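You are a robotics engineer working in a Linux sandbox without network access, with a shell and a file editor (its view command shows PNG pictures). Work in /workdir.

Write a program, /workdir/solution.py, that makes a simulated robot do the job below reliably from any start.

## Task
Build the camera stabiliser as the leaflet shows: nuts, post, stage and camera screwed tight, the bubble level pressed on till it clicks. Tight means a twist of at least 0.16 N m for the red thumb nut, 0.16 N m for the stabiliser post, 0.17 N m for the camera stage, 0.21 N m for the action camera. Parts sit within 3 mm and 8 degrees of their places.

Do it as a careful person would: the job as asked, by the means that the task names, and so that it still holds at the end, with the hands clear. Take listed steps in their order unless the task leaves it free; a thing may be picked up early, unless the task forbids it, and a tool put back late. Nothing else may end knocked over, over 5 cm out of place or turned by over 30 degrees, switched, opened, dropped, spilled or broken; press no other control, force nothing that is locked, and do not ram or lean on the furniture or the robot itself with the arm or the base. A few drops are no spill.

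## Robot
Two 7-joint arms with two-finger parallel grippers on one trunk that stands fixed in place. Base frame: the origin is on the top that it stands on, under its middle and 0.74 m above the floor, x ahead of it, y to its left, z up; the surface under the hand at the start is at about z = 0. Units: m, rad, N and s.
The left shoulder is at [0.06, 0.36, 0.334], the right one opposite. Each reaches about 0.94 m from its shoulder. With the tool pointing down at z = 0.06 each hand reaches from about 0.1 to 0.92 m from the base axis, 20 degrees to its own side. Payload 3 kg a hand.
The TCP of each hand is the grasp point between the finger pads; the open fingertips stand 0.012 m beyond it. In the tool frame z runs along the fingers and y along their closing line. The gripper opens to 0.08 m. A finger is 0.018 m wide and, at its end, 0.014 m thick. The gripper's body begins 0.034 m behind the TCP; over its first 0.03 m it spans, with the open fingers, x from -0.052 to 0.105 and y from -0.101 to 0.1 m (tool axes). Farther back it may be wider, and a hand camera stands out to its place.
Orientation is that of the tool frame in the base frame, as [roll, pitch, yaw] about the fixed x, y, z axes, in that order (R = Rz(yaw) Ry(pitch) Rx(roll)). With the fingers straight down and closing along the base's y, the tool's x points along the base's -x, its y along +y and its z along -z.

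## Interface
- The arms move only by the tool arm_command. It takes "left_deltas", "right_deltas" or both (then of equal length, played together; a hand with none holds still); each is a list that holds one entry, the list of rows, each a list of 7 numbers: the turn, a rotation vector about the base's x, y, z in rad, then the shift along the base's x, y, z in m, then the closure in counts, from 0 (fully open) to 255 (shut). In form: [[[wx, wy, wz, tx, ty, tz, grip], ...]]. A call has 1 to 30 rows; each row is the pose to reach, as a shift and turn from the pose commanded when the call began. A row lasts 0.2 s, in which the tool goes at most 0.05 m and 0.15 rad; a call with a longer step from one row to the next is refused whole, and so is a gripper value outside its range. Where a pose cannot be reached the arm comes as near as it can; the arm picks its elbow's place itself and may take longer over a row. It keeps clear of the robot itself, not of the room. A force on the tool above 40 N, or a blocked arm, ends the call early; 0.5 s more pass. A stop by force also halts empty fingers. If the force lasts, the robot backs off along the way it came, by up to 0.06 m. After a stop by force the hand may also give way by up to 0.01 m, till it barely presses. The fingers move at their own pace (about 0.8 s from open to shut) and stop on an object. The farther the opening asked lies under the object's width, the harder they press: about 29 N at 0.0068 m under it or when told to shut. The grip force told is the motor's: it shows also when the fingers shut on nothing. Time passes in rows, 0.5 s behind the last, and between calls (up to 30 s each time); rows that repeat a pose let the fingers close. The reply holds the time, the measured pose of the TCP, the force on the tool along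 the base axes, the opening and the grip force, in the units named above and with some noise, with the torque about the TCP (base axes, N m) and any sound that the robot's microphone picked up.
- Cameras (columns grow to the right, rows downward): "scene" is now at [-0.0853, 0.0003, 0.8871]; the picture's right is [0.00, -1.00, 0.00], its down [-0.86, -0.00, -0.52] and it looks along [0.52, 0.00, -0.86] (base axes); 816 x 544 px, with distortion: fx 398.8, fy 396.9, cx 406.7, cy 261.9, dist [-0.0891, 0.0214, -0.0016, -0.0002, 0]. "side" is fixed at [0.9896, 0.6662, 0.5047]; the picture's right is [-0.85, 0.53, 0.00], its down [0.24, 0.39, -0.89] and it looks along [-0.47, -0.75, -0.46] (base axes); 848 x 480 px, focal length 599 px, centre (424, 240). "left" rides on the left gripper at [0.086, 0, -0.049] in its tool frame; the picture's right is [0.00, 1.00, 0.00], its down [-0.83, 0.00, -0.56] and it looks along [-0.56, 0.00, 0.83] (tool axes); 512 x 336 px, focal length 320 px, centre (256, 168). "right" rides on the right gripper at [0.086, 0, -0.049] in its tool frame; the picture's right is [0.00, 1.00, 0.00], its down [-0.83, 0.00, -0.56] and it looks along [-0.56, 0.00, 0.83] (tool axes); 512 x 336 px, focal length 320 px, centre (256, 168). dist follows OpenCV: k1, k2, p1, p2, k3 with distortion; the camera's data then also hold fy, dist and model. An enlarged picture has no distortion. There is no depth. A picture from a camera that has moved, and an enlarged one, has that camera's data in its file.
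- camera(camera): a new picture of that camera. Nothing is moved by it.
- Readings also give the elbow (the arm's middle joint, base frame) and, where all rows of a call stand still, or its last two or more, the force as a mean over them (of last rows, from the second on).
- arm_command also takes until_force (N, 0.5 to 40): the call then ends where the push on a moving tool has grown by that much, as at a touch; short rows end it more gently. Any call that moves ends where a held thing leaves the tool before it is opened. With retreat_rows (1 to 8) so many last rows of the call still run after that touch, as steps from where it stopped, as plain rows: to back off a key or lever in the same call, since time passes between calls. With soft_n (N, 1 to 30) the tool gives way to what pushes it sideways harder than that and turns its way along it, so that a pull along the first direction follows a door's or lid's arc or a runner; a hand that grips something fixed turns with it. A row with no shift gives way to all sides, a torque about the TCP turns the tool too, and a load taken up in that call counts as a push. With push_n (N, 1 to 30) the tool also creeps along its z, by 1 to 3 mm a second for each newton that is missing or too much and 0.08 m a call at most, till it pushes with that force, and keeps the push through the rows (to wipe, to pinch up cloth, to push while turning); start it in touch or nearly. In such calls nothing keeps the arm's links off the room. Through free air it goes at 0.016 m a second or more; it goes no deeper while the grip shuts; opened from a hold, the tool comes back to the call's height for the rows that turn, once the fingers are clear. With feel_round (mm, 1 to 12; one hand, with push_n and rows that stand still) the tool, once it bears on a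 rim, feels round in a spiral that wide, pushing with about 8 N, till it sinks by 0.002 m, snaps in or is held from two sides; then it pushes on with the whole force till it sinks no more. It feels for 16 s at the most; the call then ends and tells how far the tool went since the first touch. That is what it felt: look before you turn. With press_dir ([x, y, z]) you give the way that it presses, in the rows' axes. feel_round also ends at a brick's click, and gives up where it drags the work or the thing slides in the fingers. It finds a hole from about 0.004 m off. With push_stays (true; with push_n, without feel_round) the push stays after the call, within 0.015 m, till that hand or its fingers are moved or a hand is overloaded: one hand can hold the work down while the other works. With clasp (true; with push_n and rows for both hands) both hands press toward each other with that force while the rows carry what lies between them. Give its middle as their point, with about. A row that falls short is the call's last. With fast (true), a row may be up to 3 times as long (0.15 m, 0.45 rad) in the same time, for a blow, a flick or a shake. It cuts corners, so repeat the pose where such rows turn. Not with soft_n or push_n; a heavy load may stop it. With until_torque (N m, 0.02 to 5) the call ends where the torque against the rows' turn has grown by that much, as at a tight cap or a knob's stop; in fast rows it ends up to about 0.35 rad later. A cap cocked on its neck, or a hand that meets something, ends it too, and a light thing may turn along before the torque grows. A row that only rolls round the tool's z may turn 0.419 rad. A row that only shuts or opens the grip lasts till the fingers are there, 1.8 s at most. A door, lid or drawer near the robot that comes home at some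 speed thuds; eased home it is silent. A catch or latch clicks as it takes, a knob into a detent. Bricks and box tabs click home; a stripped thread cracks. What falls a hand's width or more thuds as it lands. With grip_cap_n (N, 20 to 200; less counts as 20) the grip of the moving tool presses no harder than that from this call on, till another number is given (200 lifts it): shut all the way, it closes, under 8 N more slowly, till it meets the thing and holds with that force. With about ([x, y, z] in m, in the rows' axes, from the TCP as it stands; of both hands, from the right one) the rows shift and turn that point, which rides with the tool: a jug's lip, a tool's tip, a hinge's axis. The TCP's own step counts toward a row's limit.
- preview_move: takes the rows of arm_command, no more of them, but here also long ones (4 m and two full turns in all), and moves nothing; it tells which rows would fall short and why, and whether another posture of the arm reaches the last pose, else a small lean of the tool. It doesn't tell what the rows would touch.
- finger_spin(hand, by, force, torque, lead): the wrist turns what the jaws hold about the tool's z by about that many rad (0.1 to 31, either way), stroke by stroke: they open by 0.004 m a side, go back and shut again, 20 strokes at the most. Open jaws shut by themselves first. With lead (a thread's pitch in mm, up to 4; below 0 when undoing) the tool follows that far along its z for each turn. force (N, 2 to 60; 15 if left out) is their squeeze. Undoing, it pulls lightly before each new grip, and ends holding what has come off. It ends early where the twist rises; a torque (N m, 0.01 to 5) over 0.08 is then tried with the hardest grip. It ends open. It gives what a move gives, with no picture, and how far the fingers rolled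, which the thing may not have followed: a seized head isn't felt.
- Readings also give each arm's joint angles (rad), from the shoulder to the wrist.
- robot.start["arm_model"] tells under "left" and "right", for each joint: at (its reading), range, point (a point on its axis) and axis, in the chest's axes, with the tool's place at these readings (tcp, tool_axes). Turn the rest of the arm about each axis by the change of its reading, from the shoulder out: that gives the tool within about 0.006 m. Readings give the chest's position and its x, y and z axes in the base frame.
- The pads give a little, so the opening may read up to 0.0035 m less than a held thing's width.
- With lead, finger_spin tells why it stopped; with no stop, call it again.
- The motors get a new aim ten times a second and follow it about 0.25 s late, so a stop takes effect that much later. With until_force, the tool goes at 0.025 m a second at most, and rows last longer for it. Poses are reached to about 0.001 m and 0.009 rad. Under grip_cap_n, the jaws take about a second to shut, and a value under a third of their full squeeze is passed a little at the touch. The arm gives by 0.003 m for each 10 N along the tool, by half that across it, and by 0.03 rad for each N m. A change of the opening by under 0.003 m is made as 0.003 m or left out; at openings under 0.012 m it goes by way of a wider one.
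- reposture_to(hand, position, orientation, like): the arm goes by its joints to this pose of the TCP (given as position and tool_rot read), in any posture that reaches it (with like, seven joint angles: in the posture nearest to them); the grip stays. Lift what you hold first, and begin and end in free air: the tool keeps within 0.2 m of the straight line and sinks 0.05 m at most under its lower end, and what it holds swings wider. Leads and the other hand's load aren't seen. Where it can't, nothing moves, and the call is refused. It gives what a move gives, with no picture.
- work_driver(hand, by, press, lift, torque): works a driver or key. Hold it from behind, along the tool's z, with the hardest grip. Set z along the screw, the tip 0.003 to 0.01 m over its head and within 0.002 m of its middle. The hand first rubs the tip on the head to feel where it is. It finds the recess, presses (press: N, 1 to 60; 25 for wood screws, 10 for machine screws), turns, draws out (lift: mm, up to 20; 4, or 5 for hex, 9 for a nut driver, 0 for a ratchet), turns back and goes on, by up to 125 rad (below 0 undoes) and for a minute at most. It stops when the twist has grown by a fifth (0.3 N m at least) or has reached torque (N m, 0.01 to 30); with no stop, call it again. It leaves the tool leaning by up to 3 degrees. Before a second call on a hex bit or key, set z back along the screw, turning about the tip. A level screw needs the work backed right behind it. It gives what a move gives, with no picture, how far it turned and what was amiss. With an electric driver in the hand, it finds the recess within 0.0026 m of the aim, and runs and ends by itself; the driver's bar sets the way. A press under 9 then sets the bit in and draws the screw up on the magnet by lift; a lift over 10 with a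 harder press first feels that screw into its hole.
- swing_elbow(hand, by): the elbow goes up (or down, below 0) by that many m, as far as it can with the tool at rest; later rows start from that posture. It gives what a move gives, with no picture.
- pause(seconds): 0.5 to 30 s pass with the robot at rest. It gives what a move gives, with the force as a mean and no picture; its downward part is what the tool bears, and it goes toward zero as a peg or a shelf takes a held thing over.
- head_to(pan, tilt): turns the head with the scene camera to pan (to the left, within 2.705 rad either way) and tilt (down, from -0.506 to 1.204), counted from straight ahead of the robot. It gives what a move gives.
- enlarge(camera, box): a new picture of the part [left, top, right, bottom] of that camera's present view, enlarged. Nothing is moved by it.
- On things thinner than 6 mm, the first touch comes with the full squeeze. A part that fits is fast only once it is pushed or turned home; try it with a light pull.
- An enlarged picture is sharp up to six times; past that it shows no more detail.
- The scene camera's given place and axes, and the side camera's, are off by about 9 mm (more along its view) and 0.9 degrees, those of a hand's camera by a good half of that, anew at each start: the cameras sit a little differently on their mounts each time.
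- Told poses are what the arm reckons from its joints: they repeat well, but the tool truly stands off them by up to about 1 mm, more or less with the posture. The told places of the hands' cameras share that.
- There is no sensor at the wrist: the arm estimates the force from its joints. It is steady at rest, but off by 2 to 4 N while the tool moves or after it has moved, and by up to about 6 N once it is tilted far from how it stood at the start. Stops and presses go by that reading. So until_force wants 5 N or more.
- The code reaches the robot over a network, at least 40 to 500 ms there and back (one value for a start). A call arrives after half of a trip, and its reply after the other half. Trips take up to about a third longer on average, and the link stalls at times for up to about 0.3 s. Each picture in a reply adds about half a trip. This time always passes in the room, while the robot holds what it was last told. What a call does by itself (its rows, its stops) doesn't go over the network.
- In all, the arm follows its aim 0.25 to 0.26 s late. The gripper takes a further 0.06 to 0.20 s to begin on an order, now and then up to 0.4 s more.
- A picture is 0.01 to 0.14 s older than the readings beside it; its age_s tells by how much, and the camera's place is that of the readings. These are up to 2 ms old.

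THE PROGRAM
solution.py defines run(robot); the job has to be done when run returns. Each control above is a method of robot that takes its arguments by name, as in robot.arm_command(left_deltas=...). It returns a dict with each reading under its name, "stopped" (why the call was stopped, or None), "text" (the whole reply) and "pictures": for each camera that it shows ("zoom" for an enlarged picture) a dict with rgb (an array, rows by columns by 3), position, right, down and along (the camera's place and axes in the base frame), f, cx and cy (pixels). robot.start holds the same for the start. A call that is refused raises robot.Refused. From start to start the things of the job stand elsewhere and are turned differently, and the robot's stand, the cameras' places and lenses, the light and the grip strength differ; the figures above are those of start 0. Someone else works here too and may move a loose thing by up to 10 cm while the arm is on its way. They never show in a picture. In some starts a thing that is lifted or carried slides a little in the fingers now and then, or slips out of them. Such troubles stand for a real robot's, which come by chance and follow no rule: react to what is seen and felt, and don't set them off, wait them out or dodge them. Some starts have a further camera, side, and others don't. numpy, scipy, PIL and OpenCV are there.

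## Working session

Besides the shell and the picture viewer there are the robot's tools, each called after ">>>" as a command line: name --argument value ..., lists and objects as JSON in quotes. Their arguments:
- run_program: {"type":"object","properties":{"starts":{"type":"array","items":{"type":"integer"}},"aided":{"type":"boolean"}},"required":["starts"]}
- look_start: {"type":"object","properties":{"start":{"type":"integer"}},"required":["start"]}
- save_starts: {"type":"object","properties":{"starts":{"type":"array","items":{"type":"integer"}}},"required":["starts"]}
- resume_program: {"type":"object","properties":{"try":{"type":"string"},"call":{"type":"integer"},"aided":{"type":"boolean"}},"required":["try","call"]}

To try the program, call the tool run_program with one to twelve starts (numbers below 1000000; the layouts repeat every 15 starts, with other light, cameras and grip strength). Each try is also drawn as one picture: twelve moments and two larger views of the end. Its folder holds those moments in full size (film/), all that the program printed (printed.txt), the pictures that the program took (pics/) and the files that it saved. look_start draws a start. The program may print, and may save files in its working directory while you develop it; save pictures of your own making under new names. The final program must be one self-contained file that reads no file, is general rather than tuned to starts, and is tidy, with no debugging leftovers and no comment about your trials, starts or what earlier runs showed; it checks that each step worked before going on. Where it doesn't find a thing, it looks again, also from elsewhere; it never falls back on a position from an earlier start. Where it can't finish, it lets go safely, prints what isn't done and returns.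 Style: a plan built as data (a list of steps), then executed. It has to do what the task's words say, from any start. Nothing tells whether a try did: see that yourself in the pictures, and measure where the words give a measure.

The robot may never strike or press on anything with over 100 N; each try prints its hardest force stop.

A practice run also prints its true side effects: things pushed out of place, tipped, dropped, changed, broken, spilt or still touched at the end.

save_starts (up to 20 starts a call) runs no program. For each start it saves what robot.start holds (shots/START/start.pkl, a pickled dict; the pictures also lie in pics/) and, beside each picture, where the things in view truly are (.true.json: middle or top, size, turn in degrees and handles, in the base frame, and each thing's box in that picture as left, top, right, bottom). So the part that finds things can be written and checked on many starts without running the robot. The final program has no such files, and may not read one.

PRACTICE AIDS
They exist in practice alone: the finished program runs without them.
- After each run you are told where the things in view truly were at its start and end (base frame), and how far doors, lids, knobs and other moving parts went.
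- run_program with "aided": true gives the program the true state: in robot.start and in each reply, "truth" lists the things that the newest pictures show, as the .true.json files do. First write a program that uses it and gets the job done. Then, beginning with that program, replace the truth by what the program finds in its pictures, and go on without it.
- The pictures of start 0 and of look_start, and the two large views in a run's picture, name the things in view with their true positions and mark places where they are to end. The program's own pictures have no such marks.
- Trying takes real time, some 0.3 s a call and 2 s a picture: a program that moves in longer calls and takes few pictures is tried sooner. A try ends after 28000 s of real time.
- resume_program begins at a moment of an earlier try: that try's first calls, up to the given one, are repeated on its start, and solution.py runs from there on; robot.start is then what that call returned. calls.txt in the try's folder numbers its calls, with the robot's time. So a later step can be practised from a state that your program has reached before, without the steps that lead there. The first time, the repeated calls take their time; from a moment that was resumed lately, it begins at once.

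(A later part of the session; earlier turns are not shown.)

```bash
cd /workdir; ls; ls src dev runs; cat src/a_geometry.py
```

```text
dev
pics
runs
shots
solution.py
src
start0
tmp
tools_truth.py
dev:
cal1.py
cal2.py
d1.py
dims.py
e1.py
e2.py
e3.py
e4.py
e5.py
e6.py
e7.py
e8.py
geo.py
ik1.py
lib0.py
load.py
meas.py
mont.py
rect.py
s1.py
s2.py
s3.py
t1.py

runs:
002_start2
003_start0
004_start0
005_start0
006_start10
007_start10
008_start10
008_start12
009_start10
010_start10
011_start10
012_start10
013_start15
013_start16
013_start17
013_start18
013_start19
013_start20
013_start21
013_start22
013_start23
013_start24
013_start25
013_start26

src:
a_geometry.py
b_parts.py
c_vision.py
"""Builds the camera stabiliser from the loose parts on the bench.

The head camera finds the parts, the hand cameras measure them against edge models, and every
move is first played through on a model of the arm and the bench. PLAN lists the steps.
Lengths are in metres, except in the drawings of the parts, which are in millimetres.
"""
from copy import copy
from dataclasses import dataclass
from functools import cached_property, lru_cache
from itertools import product

import cv2
import numpy as np
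from scipy.spatial.transform import Rotation

MM = 0.001
DEG = np.pi / 180
X, Y, Z = np.eye(3)


class Failed(Exception):
    """A step did not work."""


# ---------------------------------------------------------------------------- geometry

def norm(v):
    return np.sqrt((v * v).sum(-1))


def unit(v):
    return v / np.maximum(norm(v), 1e-12)[..., None]


def turn(vector):
    return cv2.Rodrigues(np.asarray(vector, float))[0]


def turn_vector(R):
    return Rotation.from_matrix(R).as_rotvec()


def angle_between(a, b):
    return np.arccos(np.clip(a @ b, -1, 1))


def wrapped(angle, period=2 * np.pi):
    return (angle + period / 2) % period - period / 2


def swing(a, b):
    """The shortest turn that takes direction a to direction b, as a vector."""
    axis = np.cross(a, b)
    return angle_between(a, b) * (unit(axis) if norm(axis) > 1e-9 else X)


class Pose:
    def __init__(self, p=(0, 0, 0), R=np.eye(3)):
        self.p, self.R = np.array(p, float), np.array(R, float)

    def __call__(self, points):
        return np.asarray(points) @ self.R.T + self.p

    def __matmul__(self, other):
        return Pose(self(other.p), self.R @ other.R)

    def local(self, points):
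        return (points - self.p) @ self.R

    def inverse(self):
        return Pose(-self.p @ self.R, self.R.T)

    def shifted(self, by):
        return Pose(self.p + by, self.R)

    def turned(self, vector, about=None):
        about = self.p if about is None else about
        R = turn(vector)
        return Pose(about + R @ (self.p - about), R @ self.R)

    @property
    def axis(self):
        return self.R[:, 2]

    @property
    def yaw(self):
        return np.arctan2(self.R[1, 0], self.R[0, 0])

    @property
    def tilt(self):
        return angle_between(self.axis, Z)


def upright(p, yaw=0.0):
    return Pose(p, turn(Z * yaw))


class Solid:
    """A prism along z with rounded corners, and perhaps a bore and chamfers."""

    def __init__(self, colour, half, z, corner=0.3, bore=0, chamfer=0, at=(0, 0, 0), R=np.eye(3),
                 rims=(True, True)):
        self.colour, self.rims = colour, rims
        self.half = np.array([*half, (z[1] - z[0]) / 2]) * MM
        self.corner, self.bore, self.chamfer = corner * MM, bore * MM, chamfer * MM
        self.pose = Pose(np.array(at) * MM, R) @ Pose(Z * (z[0] + z[1]) / 2 * MM)
        self.radius = np.hypot(norm(self.half[:2] - self.corner) + self.corner, self.half[2])

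    def distance(self, points):
        Q = np.abs(self.pose.local(points))
        u, v = Q[..., 0] - self.half[0] + self.corner, Q[..., 1] - self.half[1] + self.corner
        side = np.hypot(np.maximum(u, 0), np.maximum(v, 0)) + np.minimum(np.maximum(u, v), 0) - self.corner
        if self.bore:
            side = np.maximum(side, self.bore - np.hypot(Q[..., 0], Q[..., 1]))
        end = Q[..., 2] - self.half[2]
        plain = np.hypot(np.maximum(side, 0), np.maximum(end, 0)) + np.minimum(np.maximum(side, end), 0)
        return np.maximum(plain, (side + end + self.chamfer) * 0.707)

    def blocks(self, points, eye):
        """Which points this solid hides from the eye."""
        start = self.pose.local(points)
        ray = self.pose.local(eye) - start + 1e-12
        a, b = (-self.half - start) / ray, (self.half - start) / ray
        near, far = np.maximum(np.minimum(a, b).max(1), 0), np.minimum(np.maximum(a, b).min(1), 1)
        hit = far > near
        if hit.any():
            t = near[hit, None] + (far - near)[hit, None] * np.linspace(0.02, 0.98, 12)
            samples = points[hit, None] + t[..., None] * (eye - points[hit])[:, None]
            hit[hit] = (self.distance(samples) < -0.1 * MM).any(1)
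        return hit

    def ring(self, core, radius, z, step):
        """Points and tangents round a rectangle grown by a radius."""
        angles = np.concatenate([(k + np.linspace(0, 1, 16)) * np.pi / 2 for k in range(5)])
        signs = np.repeat([(1, 1), (-1, 1), (-1, -1), (1, -1), (1, 1)], 16, axis=0)
        line = (signs * core + radius * np.c_[np.cos(angles), np.sin(angles)])[:65]
        along = np.r_[0, np.cumsum(norm(np.diff(line, axis=0)))]
        count = max(8, int(along[-1] / step))
        t = (np.arange(count) + 0.5) / count * along[-1]
        here, ahead = (np.c_[np.interp(s, along, line[:, 0]), np.interp(s, along, line[:, 1]), z + 0 * t]
                       for s in (t - 1e-5, t + 1e-5))
        return here, unit(ahead - here)

    def creases(self, step):
        core, c = self.half[:2] - self.corner, self.chamfer
        for sign, shown in zip((-1, 1), self.rims):
            for inset, drop in {(c, 0), (0, c)} if shown else ():
                z = sign * (self.half[2] - drop)
                yield self.ring(core, self.corner - inset, z, step)
                if self.bore:
                    yield self.ring(np.zeros(2), self.bore + inset, z, step)

    def grazed(self, eye, axis, length, step):
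        """The lines along one axis where sight from the eye grazes the rounded corners."""
        i, j = (axis + 1) % 3, (axis + 2) % 3
        count = max(2, int(2 * length / step))
        core = self.half - self.corner
        for a, b in product((1, -1), repeat=2):
            centre = np.array([a * core[i], b * core[j]])
            away = eye[[i, j]] - centre
            for sign in (1, -1):
                angle = np.arctan2(away[1], away[0]) + sign * np.arccos(min(1, self.corner / norm(away)))
                out = np.array([np.cos(angle), np.sin(angle)])
                if min(out * (a, b)) >= 0:
                    points = np.zeros((count, 3))
                    points[:, axis] = ((np.arange(count) + 0.5) / count * 2 - 1) * length
                    points[:, [i, j]] = centre + self.corner * out
                    yield points, np.tile(np.eye(3)[axis], (count, 1))

    def silhouettes(self, eye, step):
        return self.grazed(eye, 2, self.half[2] - self.chamfer, step)

    @lru_cache(maxsize=None)
    def fixed_lines(self, step):
        return list(self.creases(step))

    def lines(self, eye, step):
        """Points and tangents of all edges that may show from the eye."""
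        found = [*self.fixed_lines(step), *self.silhouettes(self.pose.local(eye), step)]
        return [(self.pose(points), tangents @ self.pose.R.T) for points, tangents in found]

    @lru_cache(maxsize=None)
    def skin(self, step):
        """Points spread over the surface, and their normals."""
        axes = [np.linspace(-h, h, int(2 * h / step) + 3) for h in self.half]
        points = np.array(list(product(*axes)))
        points = self.pose(points[(np.abs(points) > self.half - 1e-9).any(1)] * 1.01)
        for _ in range(3):
            depth = self.distance(points)
            normals = unit(np.column_stack([self.distance(points + 1e-6 * e) - depth for e in np.eye(3)]))
            points = points - depth[:, None] * normals
        return points, normals


class Pillow(Solid):
    """A box that is rounded on all its edges."""

    def distance(self, points):
        Q = np.abs(self.pose.local(points)) - self.half + self.corner
        return norm(np.maximum(Q, 0)) + np.minimum(Q.max(-1), 0) - self.corner

    def creases(self, step):
        return ()

    def silhouettes(self, eye, step):
        return [line for k in range(3) for line in self.grazed(eye, k, self.half[k] - self.corner, step)]


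def tube(colour, radius, z, **details):
    return Solid(colour, (radius, radius), z, corner=radius, **details)
```

```bash
cd /workdir; cat src/b_parts.py
```

```text
# ---------------------------------------------------------------------------- the things

@dataclass(eq=False)
class Grip:
    """Where a part can be pinched, in its own frame. Round parts need no closing axis."""
    at: tuple
    width: float
    axis: np.ndarray = None
    tilt: tuple = (0, 0)      # tool tilts against the part's axis at which it can be mounted


@dataclass(eq=False)
class Kind:
    """A sort of thing. It is spotted by the colour of its first solid."""
    name: str
    solids: list
    rests: tuple = (Z,)       # its directions that can point up where it lies
    grips: tuple = ()
    count: int = 1
    round: bool = True
    reversible: bool = False

    def __post_init__(self):
        self.hull = np.vstack([s.skin(max(s.radius / 4, 3 * MM))[0] for s in self.solids])
        self.centre = (self.hull.min(0) + self.hull.max(0)) / 2
        self.radius = norm(self.hull - self.centre).max()
        self.height = self.hull[:, 2].max()


def washer(name, colour, radius, height, bore, chamfer, count, rests=(Z,)):
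    return Kind(name, [tube(colour, radius, (0, height), bore=bore, chamfer=chamfer)], rests,
                [Grip((0, 0, height / 2), 2 * radius)], count, reversible=True)


TOP, BOTTOM, NEITHER = (False, True), (True, False), (False, False)
FACING_FRONT = turn(X * 90 * DEG)

LARGE = washer("large counterweight", "steel", 23, 10, 4.6, 1, 4, (Z, X))
SMALL = washer("small counterweight", "brass", 18, 9, 4.6, 1, 2, (Z, X))
RING = washer("bearing ring", "brass", 15, 8, 7.5, 0.5, 1, (Z, X))
COLLAR = washer("top collar", "steel", 13, 11, 7.5, 0.5, 1, (Z, X))
NUT = Kind("red thumb nut", [
    tube("red", 14, (4, 14), bore=4.25, chamfer=0.6),
    tube("red", 9, (0, 4.6), bore=4.25, chamfer=0.5, rims=BOTTOM),
], (Z, X, -Z), [Grip((0, 0, 9), 28)], count=2)
LEVEL = Kind("bubble level", [
    tube("dark", 11, (0, 14), chamfer=1),
    tube("green", 9, (13, 14.3), rims=TOP),
], (Z, X, -Z), [Grip((0, 0, 7), 22)])
STAGE = Kind("camera stage", [
    tube("dark", 24, (12, 22), chamfer=1),
    tube("dark", 13.75, (0, 12.5), rims=BOTTOM),
    tube("steel", 20, (21, 22.3), rims=TOP),
    tube("steel", 3.1, (22, 28), chamfer=0.8),
], (Z, X, unit(X - 0.85 * Z), unit(X + 0.85 * Z), unit(0.3 * X - Z)), [Grip((0, 0, 17), 48)])
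POST = Kind("stabiliser post", [
    tube("dark", 10.25, (13.5, 109.5), rims=NEITHER),
    tube("steel", 11, (0, 14)),
    tube("steel", 11, (109, 116), chamfer=0.5),
    tube("steel", 7, (115, 155.5), chamfer=1.75, rims=TOP),
    tube("steel", 3.9, (154, 165), chamfer=1, rims=TOP),
], (Z, X), [Grip((0, 0, 146), 14), Grip((0, 0, 85), 20.5, tilt=None)])
CAMERA = Kind("action camera", [
    Pillow("orange", (30, 17), (0, 44), corner=5.25),
    tube("steel", 3.9, (43, 50.5), chamfer=0.6, rims=TOP),
    Solid("dark", (24, 15), (0, 1.4), at=(0, 17.4, 22), R=FACING_FRONT, rims=BOTTOM),
    tube("dark", 11, (-1, 7), chamfer=1, at=(10, -17, 22), R=FACING_FRONT, rims=TOP),
    tube("dark", 3.3, (-0.2, 1), rims=BOTTOM),
], (Z, Y, -Y, X, -X, -Z), [Grip((0, 0, 30), 60, X), Grip((-14, 0, 24), 34.5, Y, None)], round=False)
HANDLE = Kind("gimbal handle", [
    tube("blue", 16, (0, 20), bore=7.5, chamfer=0.6),
    Solid("steel", (4, 20.5), (8, 16), at=(0, -35.5, 0)),
    tube("steel", 4.25, (-3, 16.5), at=(0, -56, 0), rims=TOP),
    tube("dark", 12.25, (-60, -2), chamfer=3.25, at=(0, -56, 0)),
], (Z, X, -X, unit(Y - Z)), [Grip((0, 0, 13), 32, X), Grip((0, -56, -25), 24.5, Y, (60, 90)),
                             Grip((0, -33, 12), 8, Z, None)], round=False)
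STUD_SPACING = 72
FOOT = Kind("stabiliser foot", [
    Solid("dark", (100, 29), (3, 11.7), corner=12.5),
    Solid("dark", (85, 20), (0, 4), corner=6, rims=NEITHER),
    tube("steel", 3.9, (11, 23.5), chamfer=1.2, rims=TOP),
    *[solid for x in (-STUD_SPACING, STUD_SPACING) for solid in (
        tube("dark", 3.7, (11, 36), at=(x, 0, 0), rims=NEITHER),
        tube("steel", 3.9, (35, 53.8), chamfer=1.2, at=(x, 0, 0), rims=TOP))],
], round=False)
PEG = Kind("wooden peg", [tube("wood", 14, (0, 62)), tube("wood", 7, (61, 78), chamfer=1, rims=TOP)])
MAT = Kind("mat", [
    Solid("mat", (345, 155), (10, 12), rims=TOP),
    Solid("wood", (350, 160), (0, 11)),
], round=False)
LEAFLET = Kind("leaflet", [
    Solid("paper", (210, 152), (-3, 0), at=(0, 76, 133), R=turn(X * 60 * DEG), rims=TOP),
], round=False)
PARTS = (POST, CAMERA, HANDLE, STAGE, LARGE, SMALL, NUT, RING, COLLAR, LEVEL)
MAT_HEIGHT = 12 * MM


class Thing:
    def __init__(self, kind, pose, score=0.0):
        self.kind, self.pose, self.score = kind, pose, score

    @property
    def centre(self):
        return self.pose(self.kind.centre)

    def distance(self, points):
        points = self.pose.local(points)
        return np.min([s.distance(points) for s in self.kind.solids], axis=0)

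    def blocks(self, points, eye):
        middle = points.mean(0)
        sight, off = eye - middle, self.centre - middle
        miss = norm(off - sight * np.clip(off @ sight / (sight @ sight), 0, 1))
        if miss > self.kind.radius + norm(points - middle).max():
            return np.zeros(len(points), bool)
        points, eye = self.pose.local(points), self.pose.local(eye)
        return np.any([s.blocks(points, eye) for s in self.kind.solids], axis=0)

    def outline(self, eye, step):
        """Points and tangents of the edges that the thing itself leaves in sight."""
        lines = [line for s in self.kind.solids for line in s.lines(self.pose.local(eye), step)]
        points, tangents = self.pose(np.vstack([p for p, _ in lines])), np.vstack([t for _, t in lines])
        seen = ~self.blocks(points, eye)
        return points[seen], tangents[seen] @ self.pose.R.T

    def face(self, eye):
        """Points on the surface that is turned to the eye, and the index of their colour."""
        points, colours = [], []
        for solid in self.kind.solids:
            skin, normals = solid.skin(max(self.kind.radius / 6, 3 * MM))
            facing = (normals * unit(self.pose.local(eye) - skin)).sum(1) > 0.3
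            points.append(self.pose(skin[facing] - normals[facing] * 0.05 * MM))
            colours += [list(COLOURS).index(solid.colour)] * facing.sum()
        points = np.vstack(points)
        seen = ~self.blocks(points, eye)
        return points[seen], np.array(colours, int)[seen]


def hidden(points, eye, things):
    return np.any([np.zeros(len(points), bool)] + [t.blocks(points, eye) for t in things if len(points)], axis=0)
```

```bash
cd /workdir; cat src/c_vision.py
```

```text
# ---------------------------------------------------------------------------- vision

ANY = (-1e3, -999, 999, 1e3)
COLOURS = {  # hue, saturation and value, each rising, level and falling, with the mat as reference
    "dark": (ANY, ANY, (-1, 0, 0.28, 0.40)),
    "steel": (ANY, (-1, 0, 0.14, 0.24), (0.18, 0.28, 9, 10)),
    "brass": ((36, 40, 85, 95), (0.26, 0.40, 9, 10), (0.12, 0.22, 9, 10)),
    "glint": ((50, 60, 100, 125), (0.12, 0.19, 9, 10), (0.70, 0.85, 9, 10)),
    "red": ((-25, -15, 11, 17), (0.40, 0.55, 9, 10), (0.08, 0.15, 9, 10)),
    "orange": ((9, 15, 27, 33), (0.48, 0.60, 9, 10), (0.10, 0.18, 9, 10)),
    "green": ((62, 72, 125, 140), (0.35, 0.50, 9, 10), (0.12, 0.25, 9, 10)),
    "blue": ((180, 195, 240, 255), (0.35, 0.50, 9, 10), (0.06, 0.12, 9, 10)),
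    "wood": ((24, 30, 42, 47), (0.30, 0.40, 0.65, 0.78), (0.12, 0.22, 9, 10)),
    "paper": (ANY, (-1, 0, 0.16, 0.24), (0.50, 0.65, 9, 10)),
    "mat": ((38, 44, 62, 75), (0.10, 0.17, 0.29, 0.36), (0.25, 0.40, 0.8, 1.0)),
}
MAT_COLOUR = np.array([0.57, 0.55, 0.44])
DIRECTIONS = 8
PLAUSIBLE, CLEAR = 0.18, 0.38  # scores of likeness


def grid(xs, ys, z):
    return np.array(list(product(np.arange(*xs), np.arange(*ys), [z])))


class View:
    """A picture, with its camera's pose corrected by the mount's error."""

    def __init__(self, picture, mount, mat_colour):
        axes = np.column_stack([picture["right"], picture["down"], picture["along"]])
        self.told = Pose(picture["position"], Rotation.from_matrix(axes).as_matrix())
        self.pose, self.mat_colour = self.told @ mount, mat_colour
        self.f, self.centre = picture["f"], np.array([picture["cx"], picture["cy"]]) - 0.5
        self.rgb = cv2.GaussianBlur(picture["rgb"].astype("f4"), (0, 0), 0.9)
        self.tones = np.sqrt(self.rgb * 255 + 400)
        self.size = np.array(self.rgb.shape[1::-1])

    @property
    def eye(self):
        return self.pose.p

    def project(self, points, pose=None):
        Q = (pose or self.pose).local(points)
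        return self.centre + self.f * Q[..., :2] / np.maximum(Q[..., 2:], 1e-3)

    def shows(self, pixels, margin=3):
        return ((pixels > margin) & (pixels < self.size - 1 - margin)).all(-1)

    def scale(self, point):
        """Metres to a pixel."""
        return norm(point - self.eye) / self.f

    def on_plane(self, pixels, z):
        rays = np.insert((pixels - self.centre) / self.f, 2, 1, axis=-1) @ self.pose.R.T
        return self.eye + rays * (z - self.eye[2]) / rays[..., 2:]

    def colour_at(self, points):
        pixels = self.project(points)
        u, v = pixels[self.shows(pixels)].round().astype(int).T
        return np.median(self.rgb[v, u], axis=0)

    def middle_of(self, colour, points):
        """The pixel in the middle of those points that have a colour."""
        pixels = self.project(points)
        pixels = pixels[self.shows(pixels)]
        u, v = pixels.round().astype(int).T
        return np.average(pixels, axis=0, weights=self.colour_map(colour)[v, u] + 1e-3)

    @cached_property
    def colour_maps(self):
        hsv = cv2.cvtColor(self.rgb * (MAT_COLOUR / self.mat_colour).astype("f4"), cv2.COLOR_RGB2HSV)
        channels = (hsv[..., 0] + 60) % 360 - 60, hsv[..., 1], hsv[..., 2]
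        maps = {name: np.prod([np.minimum((c - a) / (b - a), (e - c) / (e - d)).clip(0, 1)
                               for c, (a, b, d, e) in zip(channels, ranges)], axis=0)
                for name, ranges in COLOURS.items()}
        maps["brass"] = np.maximum(maps["brass"], maps["glint"])
        return np.array(list(maps.values()))

    def colour_map(self, colour):
        return self.colour_maps[list(COLOURS).index(colour)]

    def only(self, colour):
        """This view with nothing in it but the patches of one colour."""
        view = copy(self)
        view.tones = cv2.merge([cv2.GaussianBlur(self.colour_map(colour), (0, 0), 1.5) * 60] * 3)
        return view

    @cached_property
    def edge_maps(self):
        """For each direction of an edge, how clearly one runs near each pixel."""
        gx, gy = (cv2.Sobel(self.tones, cv2.CV_32F, *d, scale=1 / 8) for d in ((1, 0), (0, 1)))
        xx, xy, yy = (gx * gx).sum(2), (gx * gy).sum(2), (gy * gy).sum(2)
        energy = xx + yy + 1e-6
        strength = energy / (energy + 30)
        maps = []
        for angle in np.arange(DIRECTIONS) * np.pi / DIRECTIONS:
            c, s = float(np.cos(angle)), float(np.sin(angle))
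            aligned = (s * s * xx - 2 * s * c * xy + c * c * yy) / energy
            maps.append(cv2.GaussianBlur(strength * aligned ** 4, (0, 0), 1.0))
        return np.array(maps)

    def tangents(self, points, directions):
        pixels = self.project(points)
        return pixels, unit(self.project(points + 1e-4 * directions) - pixels)

    def edges_near(self, points, directions, reach):
        """The picture's edges across from the model's: their pixels, normals and weights."""
        pixels, along = self.tangents(points, directions)
        across = along[:, ::-1] * (1, -1)
        span = max(2.0, reach / self.scale(points.mean(0)))
        offsets = np.arange(-np.ceil(span) - 2, np.ceil(span) + 3)
        grid = (pixels[:, None, None] + offsets[:, None, None] * across[:, None, None]
                + np.array([[-1.5], [0], [1.5]]) * along[:, None, None])
        profile = cv2.remap(self.tones, grid.reshape(len(points), -1, 2).astype("f4"), None, cv2.INTER_LINEAR,
                            borderMode=cv2.BORDER_REPLICATE).reshape(len(points), -1, 3, 3).mean(2)
        slope = norm(profile[:, 2:] - profile[:, :-2]) / 2
        before, here, after, offsets = slope[:, :-2], slope[:, 1:-1], slope[:, 2:], offsets[2:-2]
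        peaks = (here >= after) & (here > before)
        best = np.arange(len(points)), np.argmax(peaks * np.sqrt(here) * np.exp(-0.7 * (offsets / span) ** 2), 1)
        a, b, c = before[best], here[best], after[best]
        shift = offsets[best[1]] + np.clip((a - c) / 2 / np.minimum(a - 2 * b + c, -1e-6), -0.5, 0.5)
        return pixels + shift[:, None] * across, across, np.clip((b - 1) / 5, 0, 1) * peaks.any(1)

    def in_sight(self, points, others):
        return self.shows(self.project(points)) & ~hidden(points, self.eye, others)


def spacing(kind):
    return max(1.5 * MM, kind.radius / 40)


def fit(things, views, reaches, give, others=(), mount=False):
    """Moves the things as one, so that their edges meet those in the pictures.

    `reaches` are the search widths in mm, pass by pass. `give` is how far the present pose may
    be off: along x, y, z in mm and about them in degrees. With `mount`, the error of the camera's
    mount is found as well, given to the views and returned.
    """
    give = np.r_[give, [10, 10, 10, 1, 1, 1] * mount] * np.tile(np.repeat([MM, DEG], 3), 1 + mount)
    middle = np.mean([t.centre for t in things], axis=0)
    error, moved = views[0].told.inverse() @ views[0].pose, np.zeros(len(give))
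    for reach in reaches:
        found = []
        for view, thing in product(views, things):
            points, tangents = thing.outline(view.eye, spacing(thing.kind))
            seen = view.in_sight(points, [t for t in (*things, *others) if t is not thing])
            if seen.any():
                found.append((view, points[seen], *view.edges_near(points[seen], tangents[seen], reach * MM)))
        if not found:
            break

        def changes(x):
            x = x * give
            motion = Pose().turned(x[3:6], middle).shifted(x[:3])
            return motion, error @ Pose(x[6:9], turn(x[9:])) if mount else None

        def misses(x):
            motion, fixed = changes(x)
            return np.concatenate([((view.project(motion(points), fixed and view.told @ fixed) - pixels) * across)
                                   .sum(1) * view.scale(middle) / MM for view, points, pixels, across, _ in found])

        x = np.zeros(len(give))
        miss, trust = misses(x), np.concatenate([f[-1] for f in found])
        J = np.column_stack([(misses(1e-3 * e) - miss) / 1e-3 for e in np.eye(len(x))])
        for share in (0.6, 0.6, 0.3, 0.3, 0.3):
            weights = trust / (1 + ((miss + J @ x) / (share * reach)) ** 2) / reach
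            x = -np.linalg.solve(J.T @ (J * weights[:, None]) + np.eye(len(x)), J.T @ (weights * miss) + moved)
        motion, fixed = changes(x)
        middle, moved = motion(middle), moved + x
        for thing in things:
            thing.pose = motion @ thing.pose
        if mount:
            error = fixed
            for view in views:
                view.pose = view.told @ error
    return error


def likeness(thing, views, others=()):
    """From 0 to 1: how well the thing's edges and colours agree with the pictures."""
    edges, colours, total = [], [], 0
    for view in views:
        points, tangents = thing.outline(view.eye, spacing(thing.kind))
        seen = view.in_sight(points, others)
        total += len(points)
        if seen.any():
            slack = max(0.4 * MM, 0.9 * view.scale(thing.centre), thing.kind.radius / 150)
            pixels, _, trust = view.edges_near(points[seen], tangents[seen], 1.5 * slack)
            miss = norm(pixels - view.project(points[seen])) * view.scale(thing.centre)
            edges.extend(trust * np.exp(-(miss / slack) ** 2))
            points, colour = thing.face(view.eye)
            seen = view.in_sight(points, others)
            u, v = view.project(points[seen]).round().astype(int).T
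            colours.extend(view.colour_maps[colour[seen], v, u])
    if not edges or not colours:
        return 0.0
    return np.mean(edges) * (0.2 + 0.8 * np.mean(colours)) * min(1, 1.5 * len(edges) / total)


def slide(view, thing, others, window):
    """Shifts the thing to where the picture looks most like it, and scores it there."""
    points, tangents = thing.outline(view.eye, max(2.5 * MM, thing.kind.radius / 25))
    seen = ~hidden(points, view.eye, others)
    pixels, along = view.tangents(points[seen], tangents[seen])
    direction = np.round(np.arctan2(along[:, 1], along[:, 0]) / np.pi * DIRECTIONS).astype(int) % DIRECTIONS
    skin, colour = thing.face(view.eye)
    shown = ~hidden(skin, view.eye, others)
    if min(seen.mean(), shown.mean()) < 0.3:
        return
    span = int(window / view.scale(thing.centre))
    shifts = np.array(list(product(np.arange(-span, span + 1, 1 if span < 12 else 2), repeat=2)))

    def mean(maps, layer, at):
        u, v = (np.clip(at[:, k, None].round().astype(int) + shifts[:, k], 0, view.size[k] - 1) for k in (0, 1))
        return maps[layer[:, None], v, u].mean(0)

    scores = (mean(view.edge_maps, direction, pixels)
              * (0.1 + mean(view.colour_maps, colour[shown], view.project(skin[shown]))))
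    target = view.on_plane(view.project(thing.centre) + shifts[scores.argmax()], thing.centre[2])
    thing.pose, thing.score = thing.pose.shifted(target - thing.centre), scores.max()


def blobs(view, kind, region):
    """Pixels where the picture has a patch of the kind's colour and size, the clearest first."""
    solid = kind.solids[0]
    size = np.sort(solid.half)[1] / view.scale(view.on_plane(view.size / 2, 0))
    shrink = max(1.0, size / 6)
    colours = {solid.colour, "steel" if kind is STAGE else "green" if kind is LEVEL else solid.colour}

    def blurred(image, by):
        image = cv2.resize(image, None, fx=1 / shrink, fy=1 / shrink, interpolation=cv2.INTER_AREA)
        return cv2.GaussianBlur(image, (0, 0), by * size / shrink)

    match = np.max([view.colour_map(c) for c in colours], axis=0)
    enclosed = np.sort([blurred(edges, 1.0) for edges in view.edge_maps], axis=0)[:5].mean(0)
    match = (blurred(match, 0.7) - blurred(match, 1.8)) * enclosed / (enclosed + 0.02)
    v, u = np.nonzero((match == cv2.dilate(match, np.ones((5, 5)))) & (match > 0.02))
    pixels = ((np.c_[u, v] + 0.5) * shrink - 0.5)[np.argsort(-match[v, u])]
    return pixels[region(view.on_plane(pixels, MAT_HEIGHT + min(kind.height / 2, 0.03)))]


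class Bench:
    """What is known to stand on the bench."""

    def __init__(self):
        self.mat, self.fixtures, self.built, self.loose = None, [], [], []

    @property
    def things(self):
        return [t for t in (self.mat, *self.fixtures, *self.built, *self.loose) if t]

    def outside(self, points):
        """How far points lie beyond the mat's edge, seen from above."""
        return (np.abs(self.mat.pose.local(points)[..., :2]) - MAT.solids[1].half[:2]).max(-1)

    def in_area(self, points):
        return self.outside(points) < 0.13

    def height_over_ground(self, kind, pose):
        points = pose(kind.hull)
        on_mat = self.outside(points) < 0 if self.mat else kind is not MAT
        return (points[:, 2] - MAT_HEIGHT * on_mat).min()

    def rest(self, view, kind, pose):
        """The pose, moved along the line of sight till the thing lies on the ground."""
        for _ in range(3):
            sight = view.eye - pose(kind.centre)
            pose = pose.shifted(-sight / sight[2] * self.height_over_ground(kind, pose))
        return pose

    def attitudes(self, kind, place):
        """The orientations in which a kind can lie at a place; upright comes first."""
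        if kind in (MAT, LEAFLET):
            return [turn(Z * (90 + a) * DEG) for a in range(-15, 16, 3)]
        found, step = [], 22.5 if kind.round and kind.radius < 0.05 else 15
        for up in kind.rests:
            yaws = [0] if kind.round and abs(up[2]) == 1 else np.arange(0, 180 if kind.reversible else 360, step)
            found += [turn(Z * yaw * DEG) @ turn(swing(up, Z)) for yaw in yaws]
        if kind.round and abs(self.outside(place)) < kind.radius + 0.008:
            beyond = self.mat.pose.local(place)[:2]
            near = np.abs(beyond) > MAT.solids[1].half[:2] - kind.radius - 0.008
            for out in {(near[0], 0), (0, near[1]), tuple(near)} - {(0, 0)}:
                axis = np.cross(Z, self.mat.pose.R[:, :2] @ unit(np.sign(beyond) * out))
                found += [turn(axis * a * DEG) @ turn(swing(up, Z))
                          for a in (14, 26, 38, 50) for up in kind.rests if abs(up[2]) == 1]
        return found

    def candidates(self, view, kind, pixel, others, only_upright=False):
        """The likeliest ways for a kind to lie at a pixel, fitted and scored."""
        anchor = kind.solids[0]
        place = view.on_plane(pixel, MAT_HEIGHT + anchor.pose.p[2])
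        window = np.clip(anchor.half.max() - 0.4 * np.median(anchor.half), 0.009, 0.07)
        found = []
        for R in self.attitudes(kind, place)[:1 if only_upright else None]:
            found.append(Thing(kind, self.rest(view, kind, Pose(place - R @ anchor.pose.p, R))))
            slide(view, found[-1], others, window)
        found = sorted(found, key=lambda t: -t.score)[:4]
        for thing in found:
            standing = thing.pose.tilt < DEG
            lean = 0 if standing and (kind.round or kind.radius > 0.1) else 6
            coarse = max(1, kind.radius / 0.06)
            if window > 0.03:
                slide(view, thing, others, window / 2)
            for reaches in ((4 * coarse, 3 * coarse), (2 * coarse, 1.5)):
                thing.pose = self.rest(view, kind, thing.pose)
                fit([thing], [view], reaches, (10, 10, 0, lean, lean, 10), others)
            thing.score = likeness(thing, [view], others) * (1 if standing else 0.92)
        return sorted(found, key=lambda t: -t.score)

    def recognise(self, views, wanted, region, known):
        """Finds up to the wanted number of each kind, apart from the known things."""
        found = []
        for big, only_upright, needed in ((True, False, PLAUSIBLE), (False, True, CLEAR), (False, False, PLAUSIBLE)):
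            others, guesses = [*known, *found], []
            lacking = {k: n - sum(t.kind is k for t in found) for k, n in wanted.items() if (k.radius > 0.035) == big}
            for view, kind in product(views, lacking):
                pixels = blobs(view, kind, region)
                pixels = pixels[~hidden(view.on_plane(pixels, 0.015), view.eye, others)]
                for pixel in pixels[:lacking[kind] + (12 if only_upright else 4)] if lacking[kind] else ():
                    if big and any(t.kind is kind and t.score > CLEAR for t, _ in guesses):
                        break
                    guesses.append((self.candidates(view, kind, pixel, others, only_upright)[0], view))
            accepted = []
            for guess, view in sorted(guesses, key=lambda g: -g[0].score):
                points = guess.pose(guess.kind.hull)
                taken = hidden(points + 0.2 * (points - view.eye), view.eye, accepted).mean() > 0.6
                clash = any((t.distance(points) < -2 * MM).mean() > 0.04 or norm(t.centre - guess.centre) < 0.01
                            for t in (*others, *accepted) if t.kind is not MAT)
                if guess.score > needed and lacking[guess.kind] and region(guess.centre) and not (taken or clash):
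                    accepted.append(guess)
                    lacking[guess.kind] -= 1
            found += accepted
        return found
```

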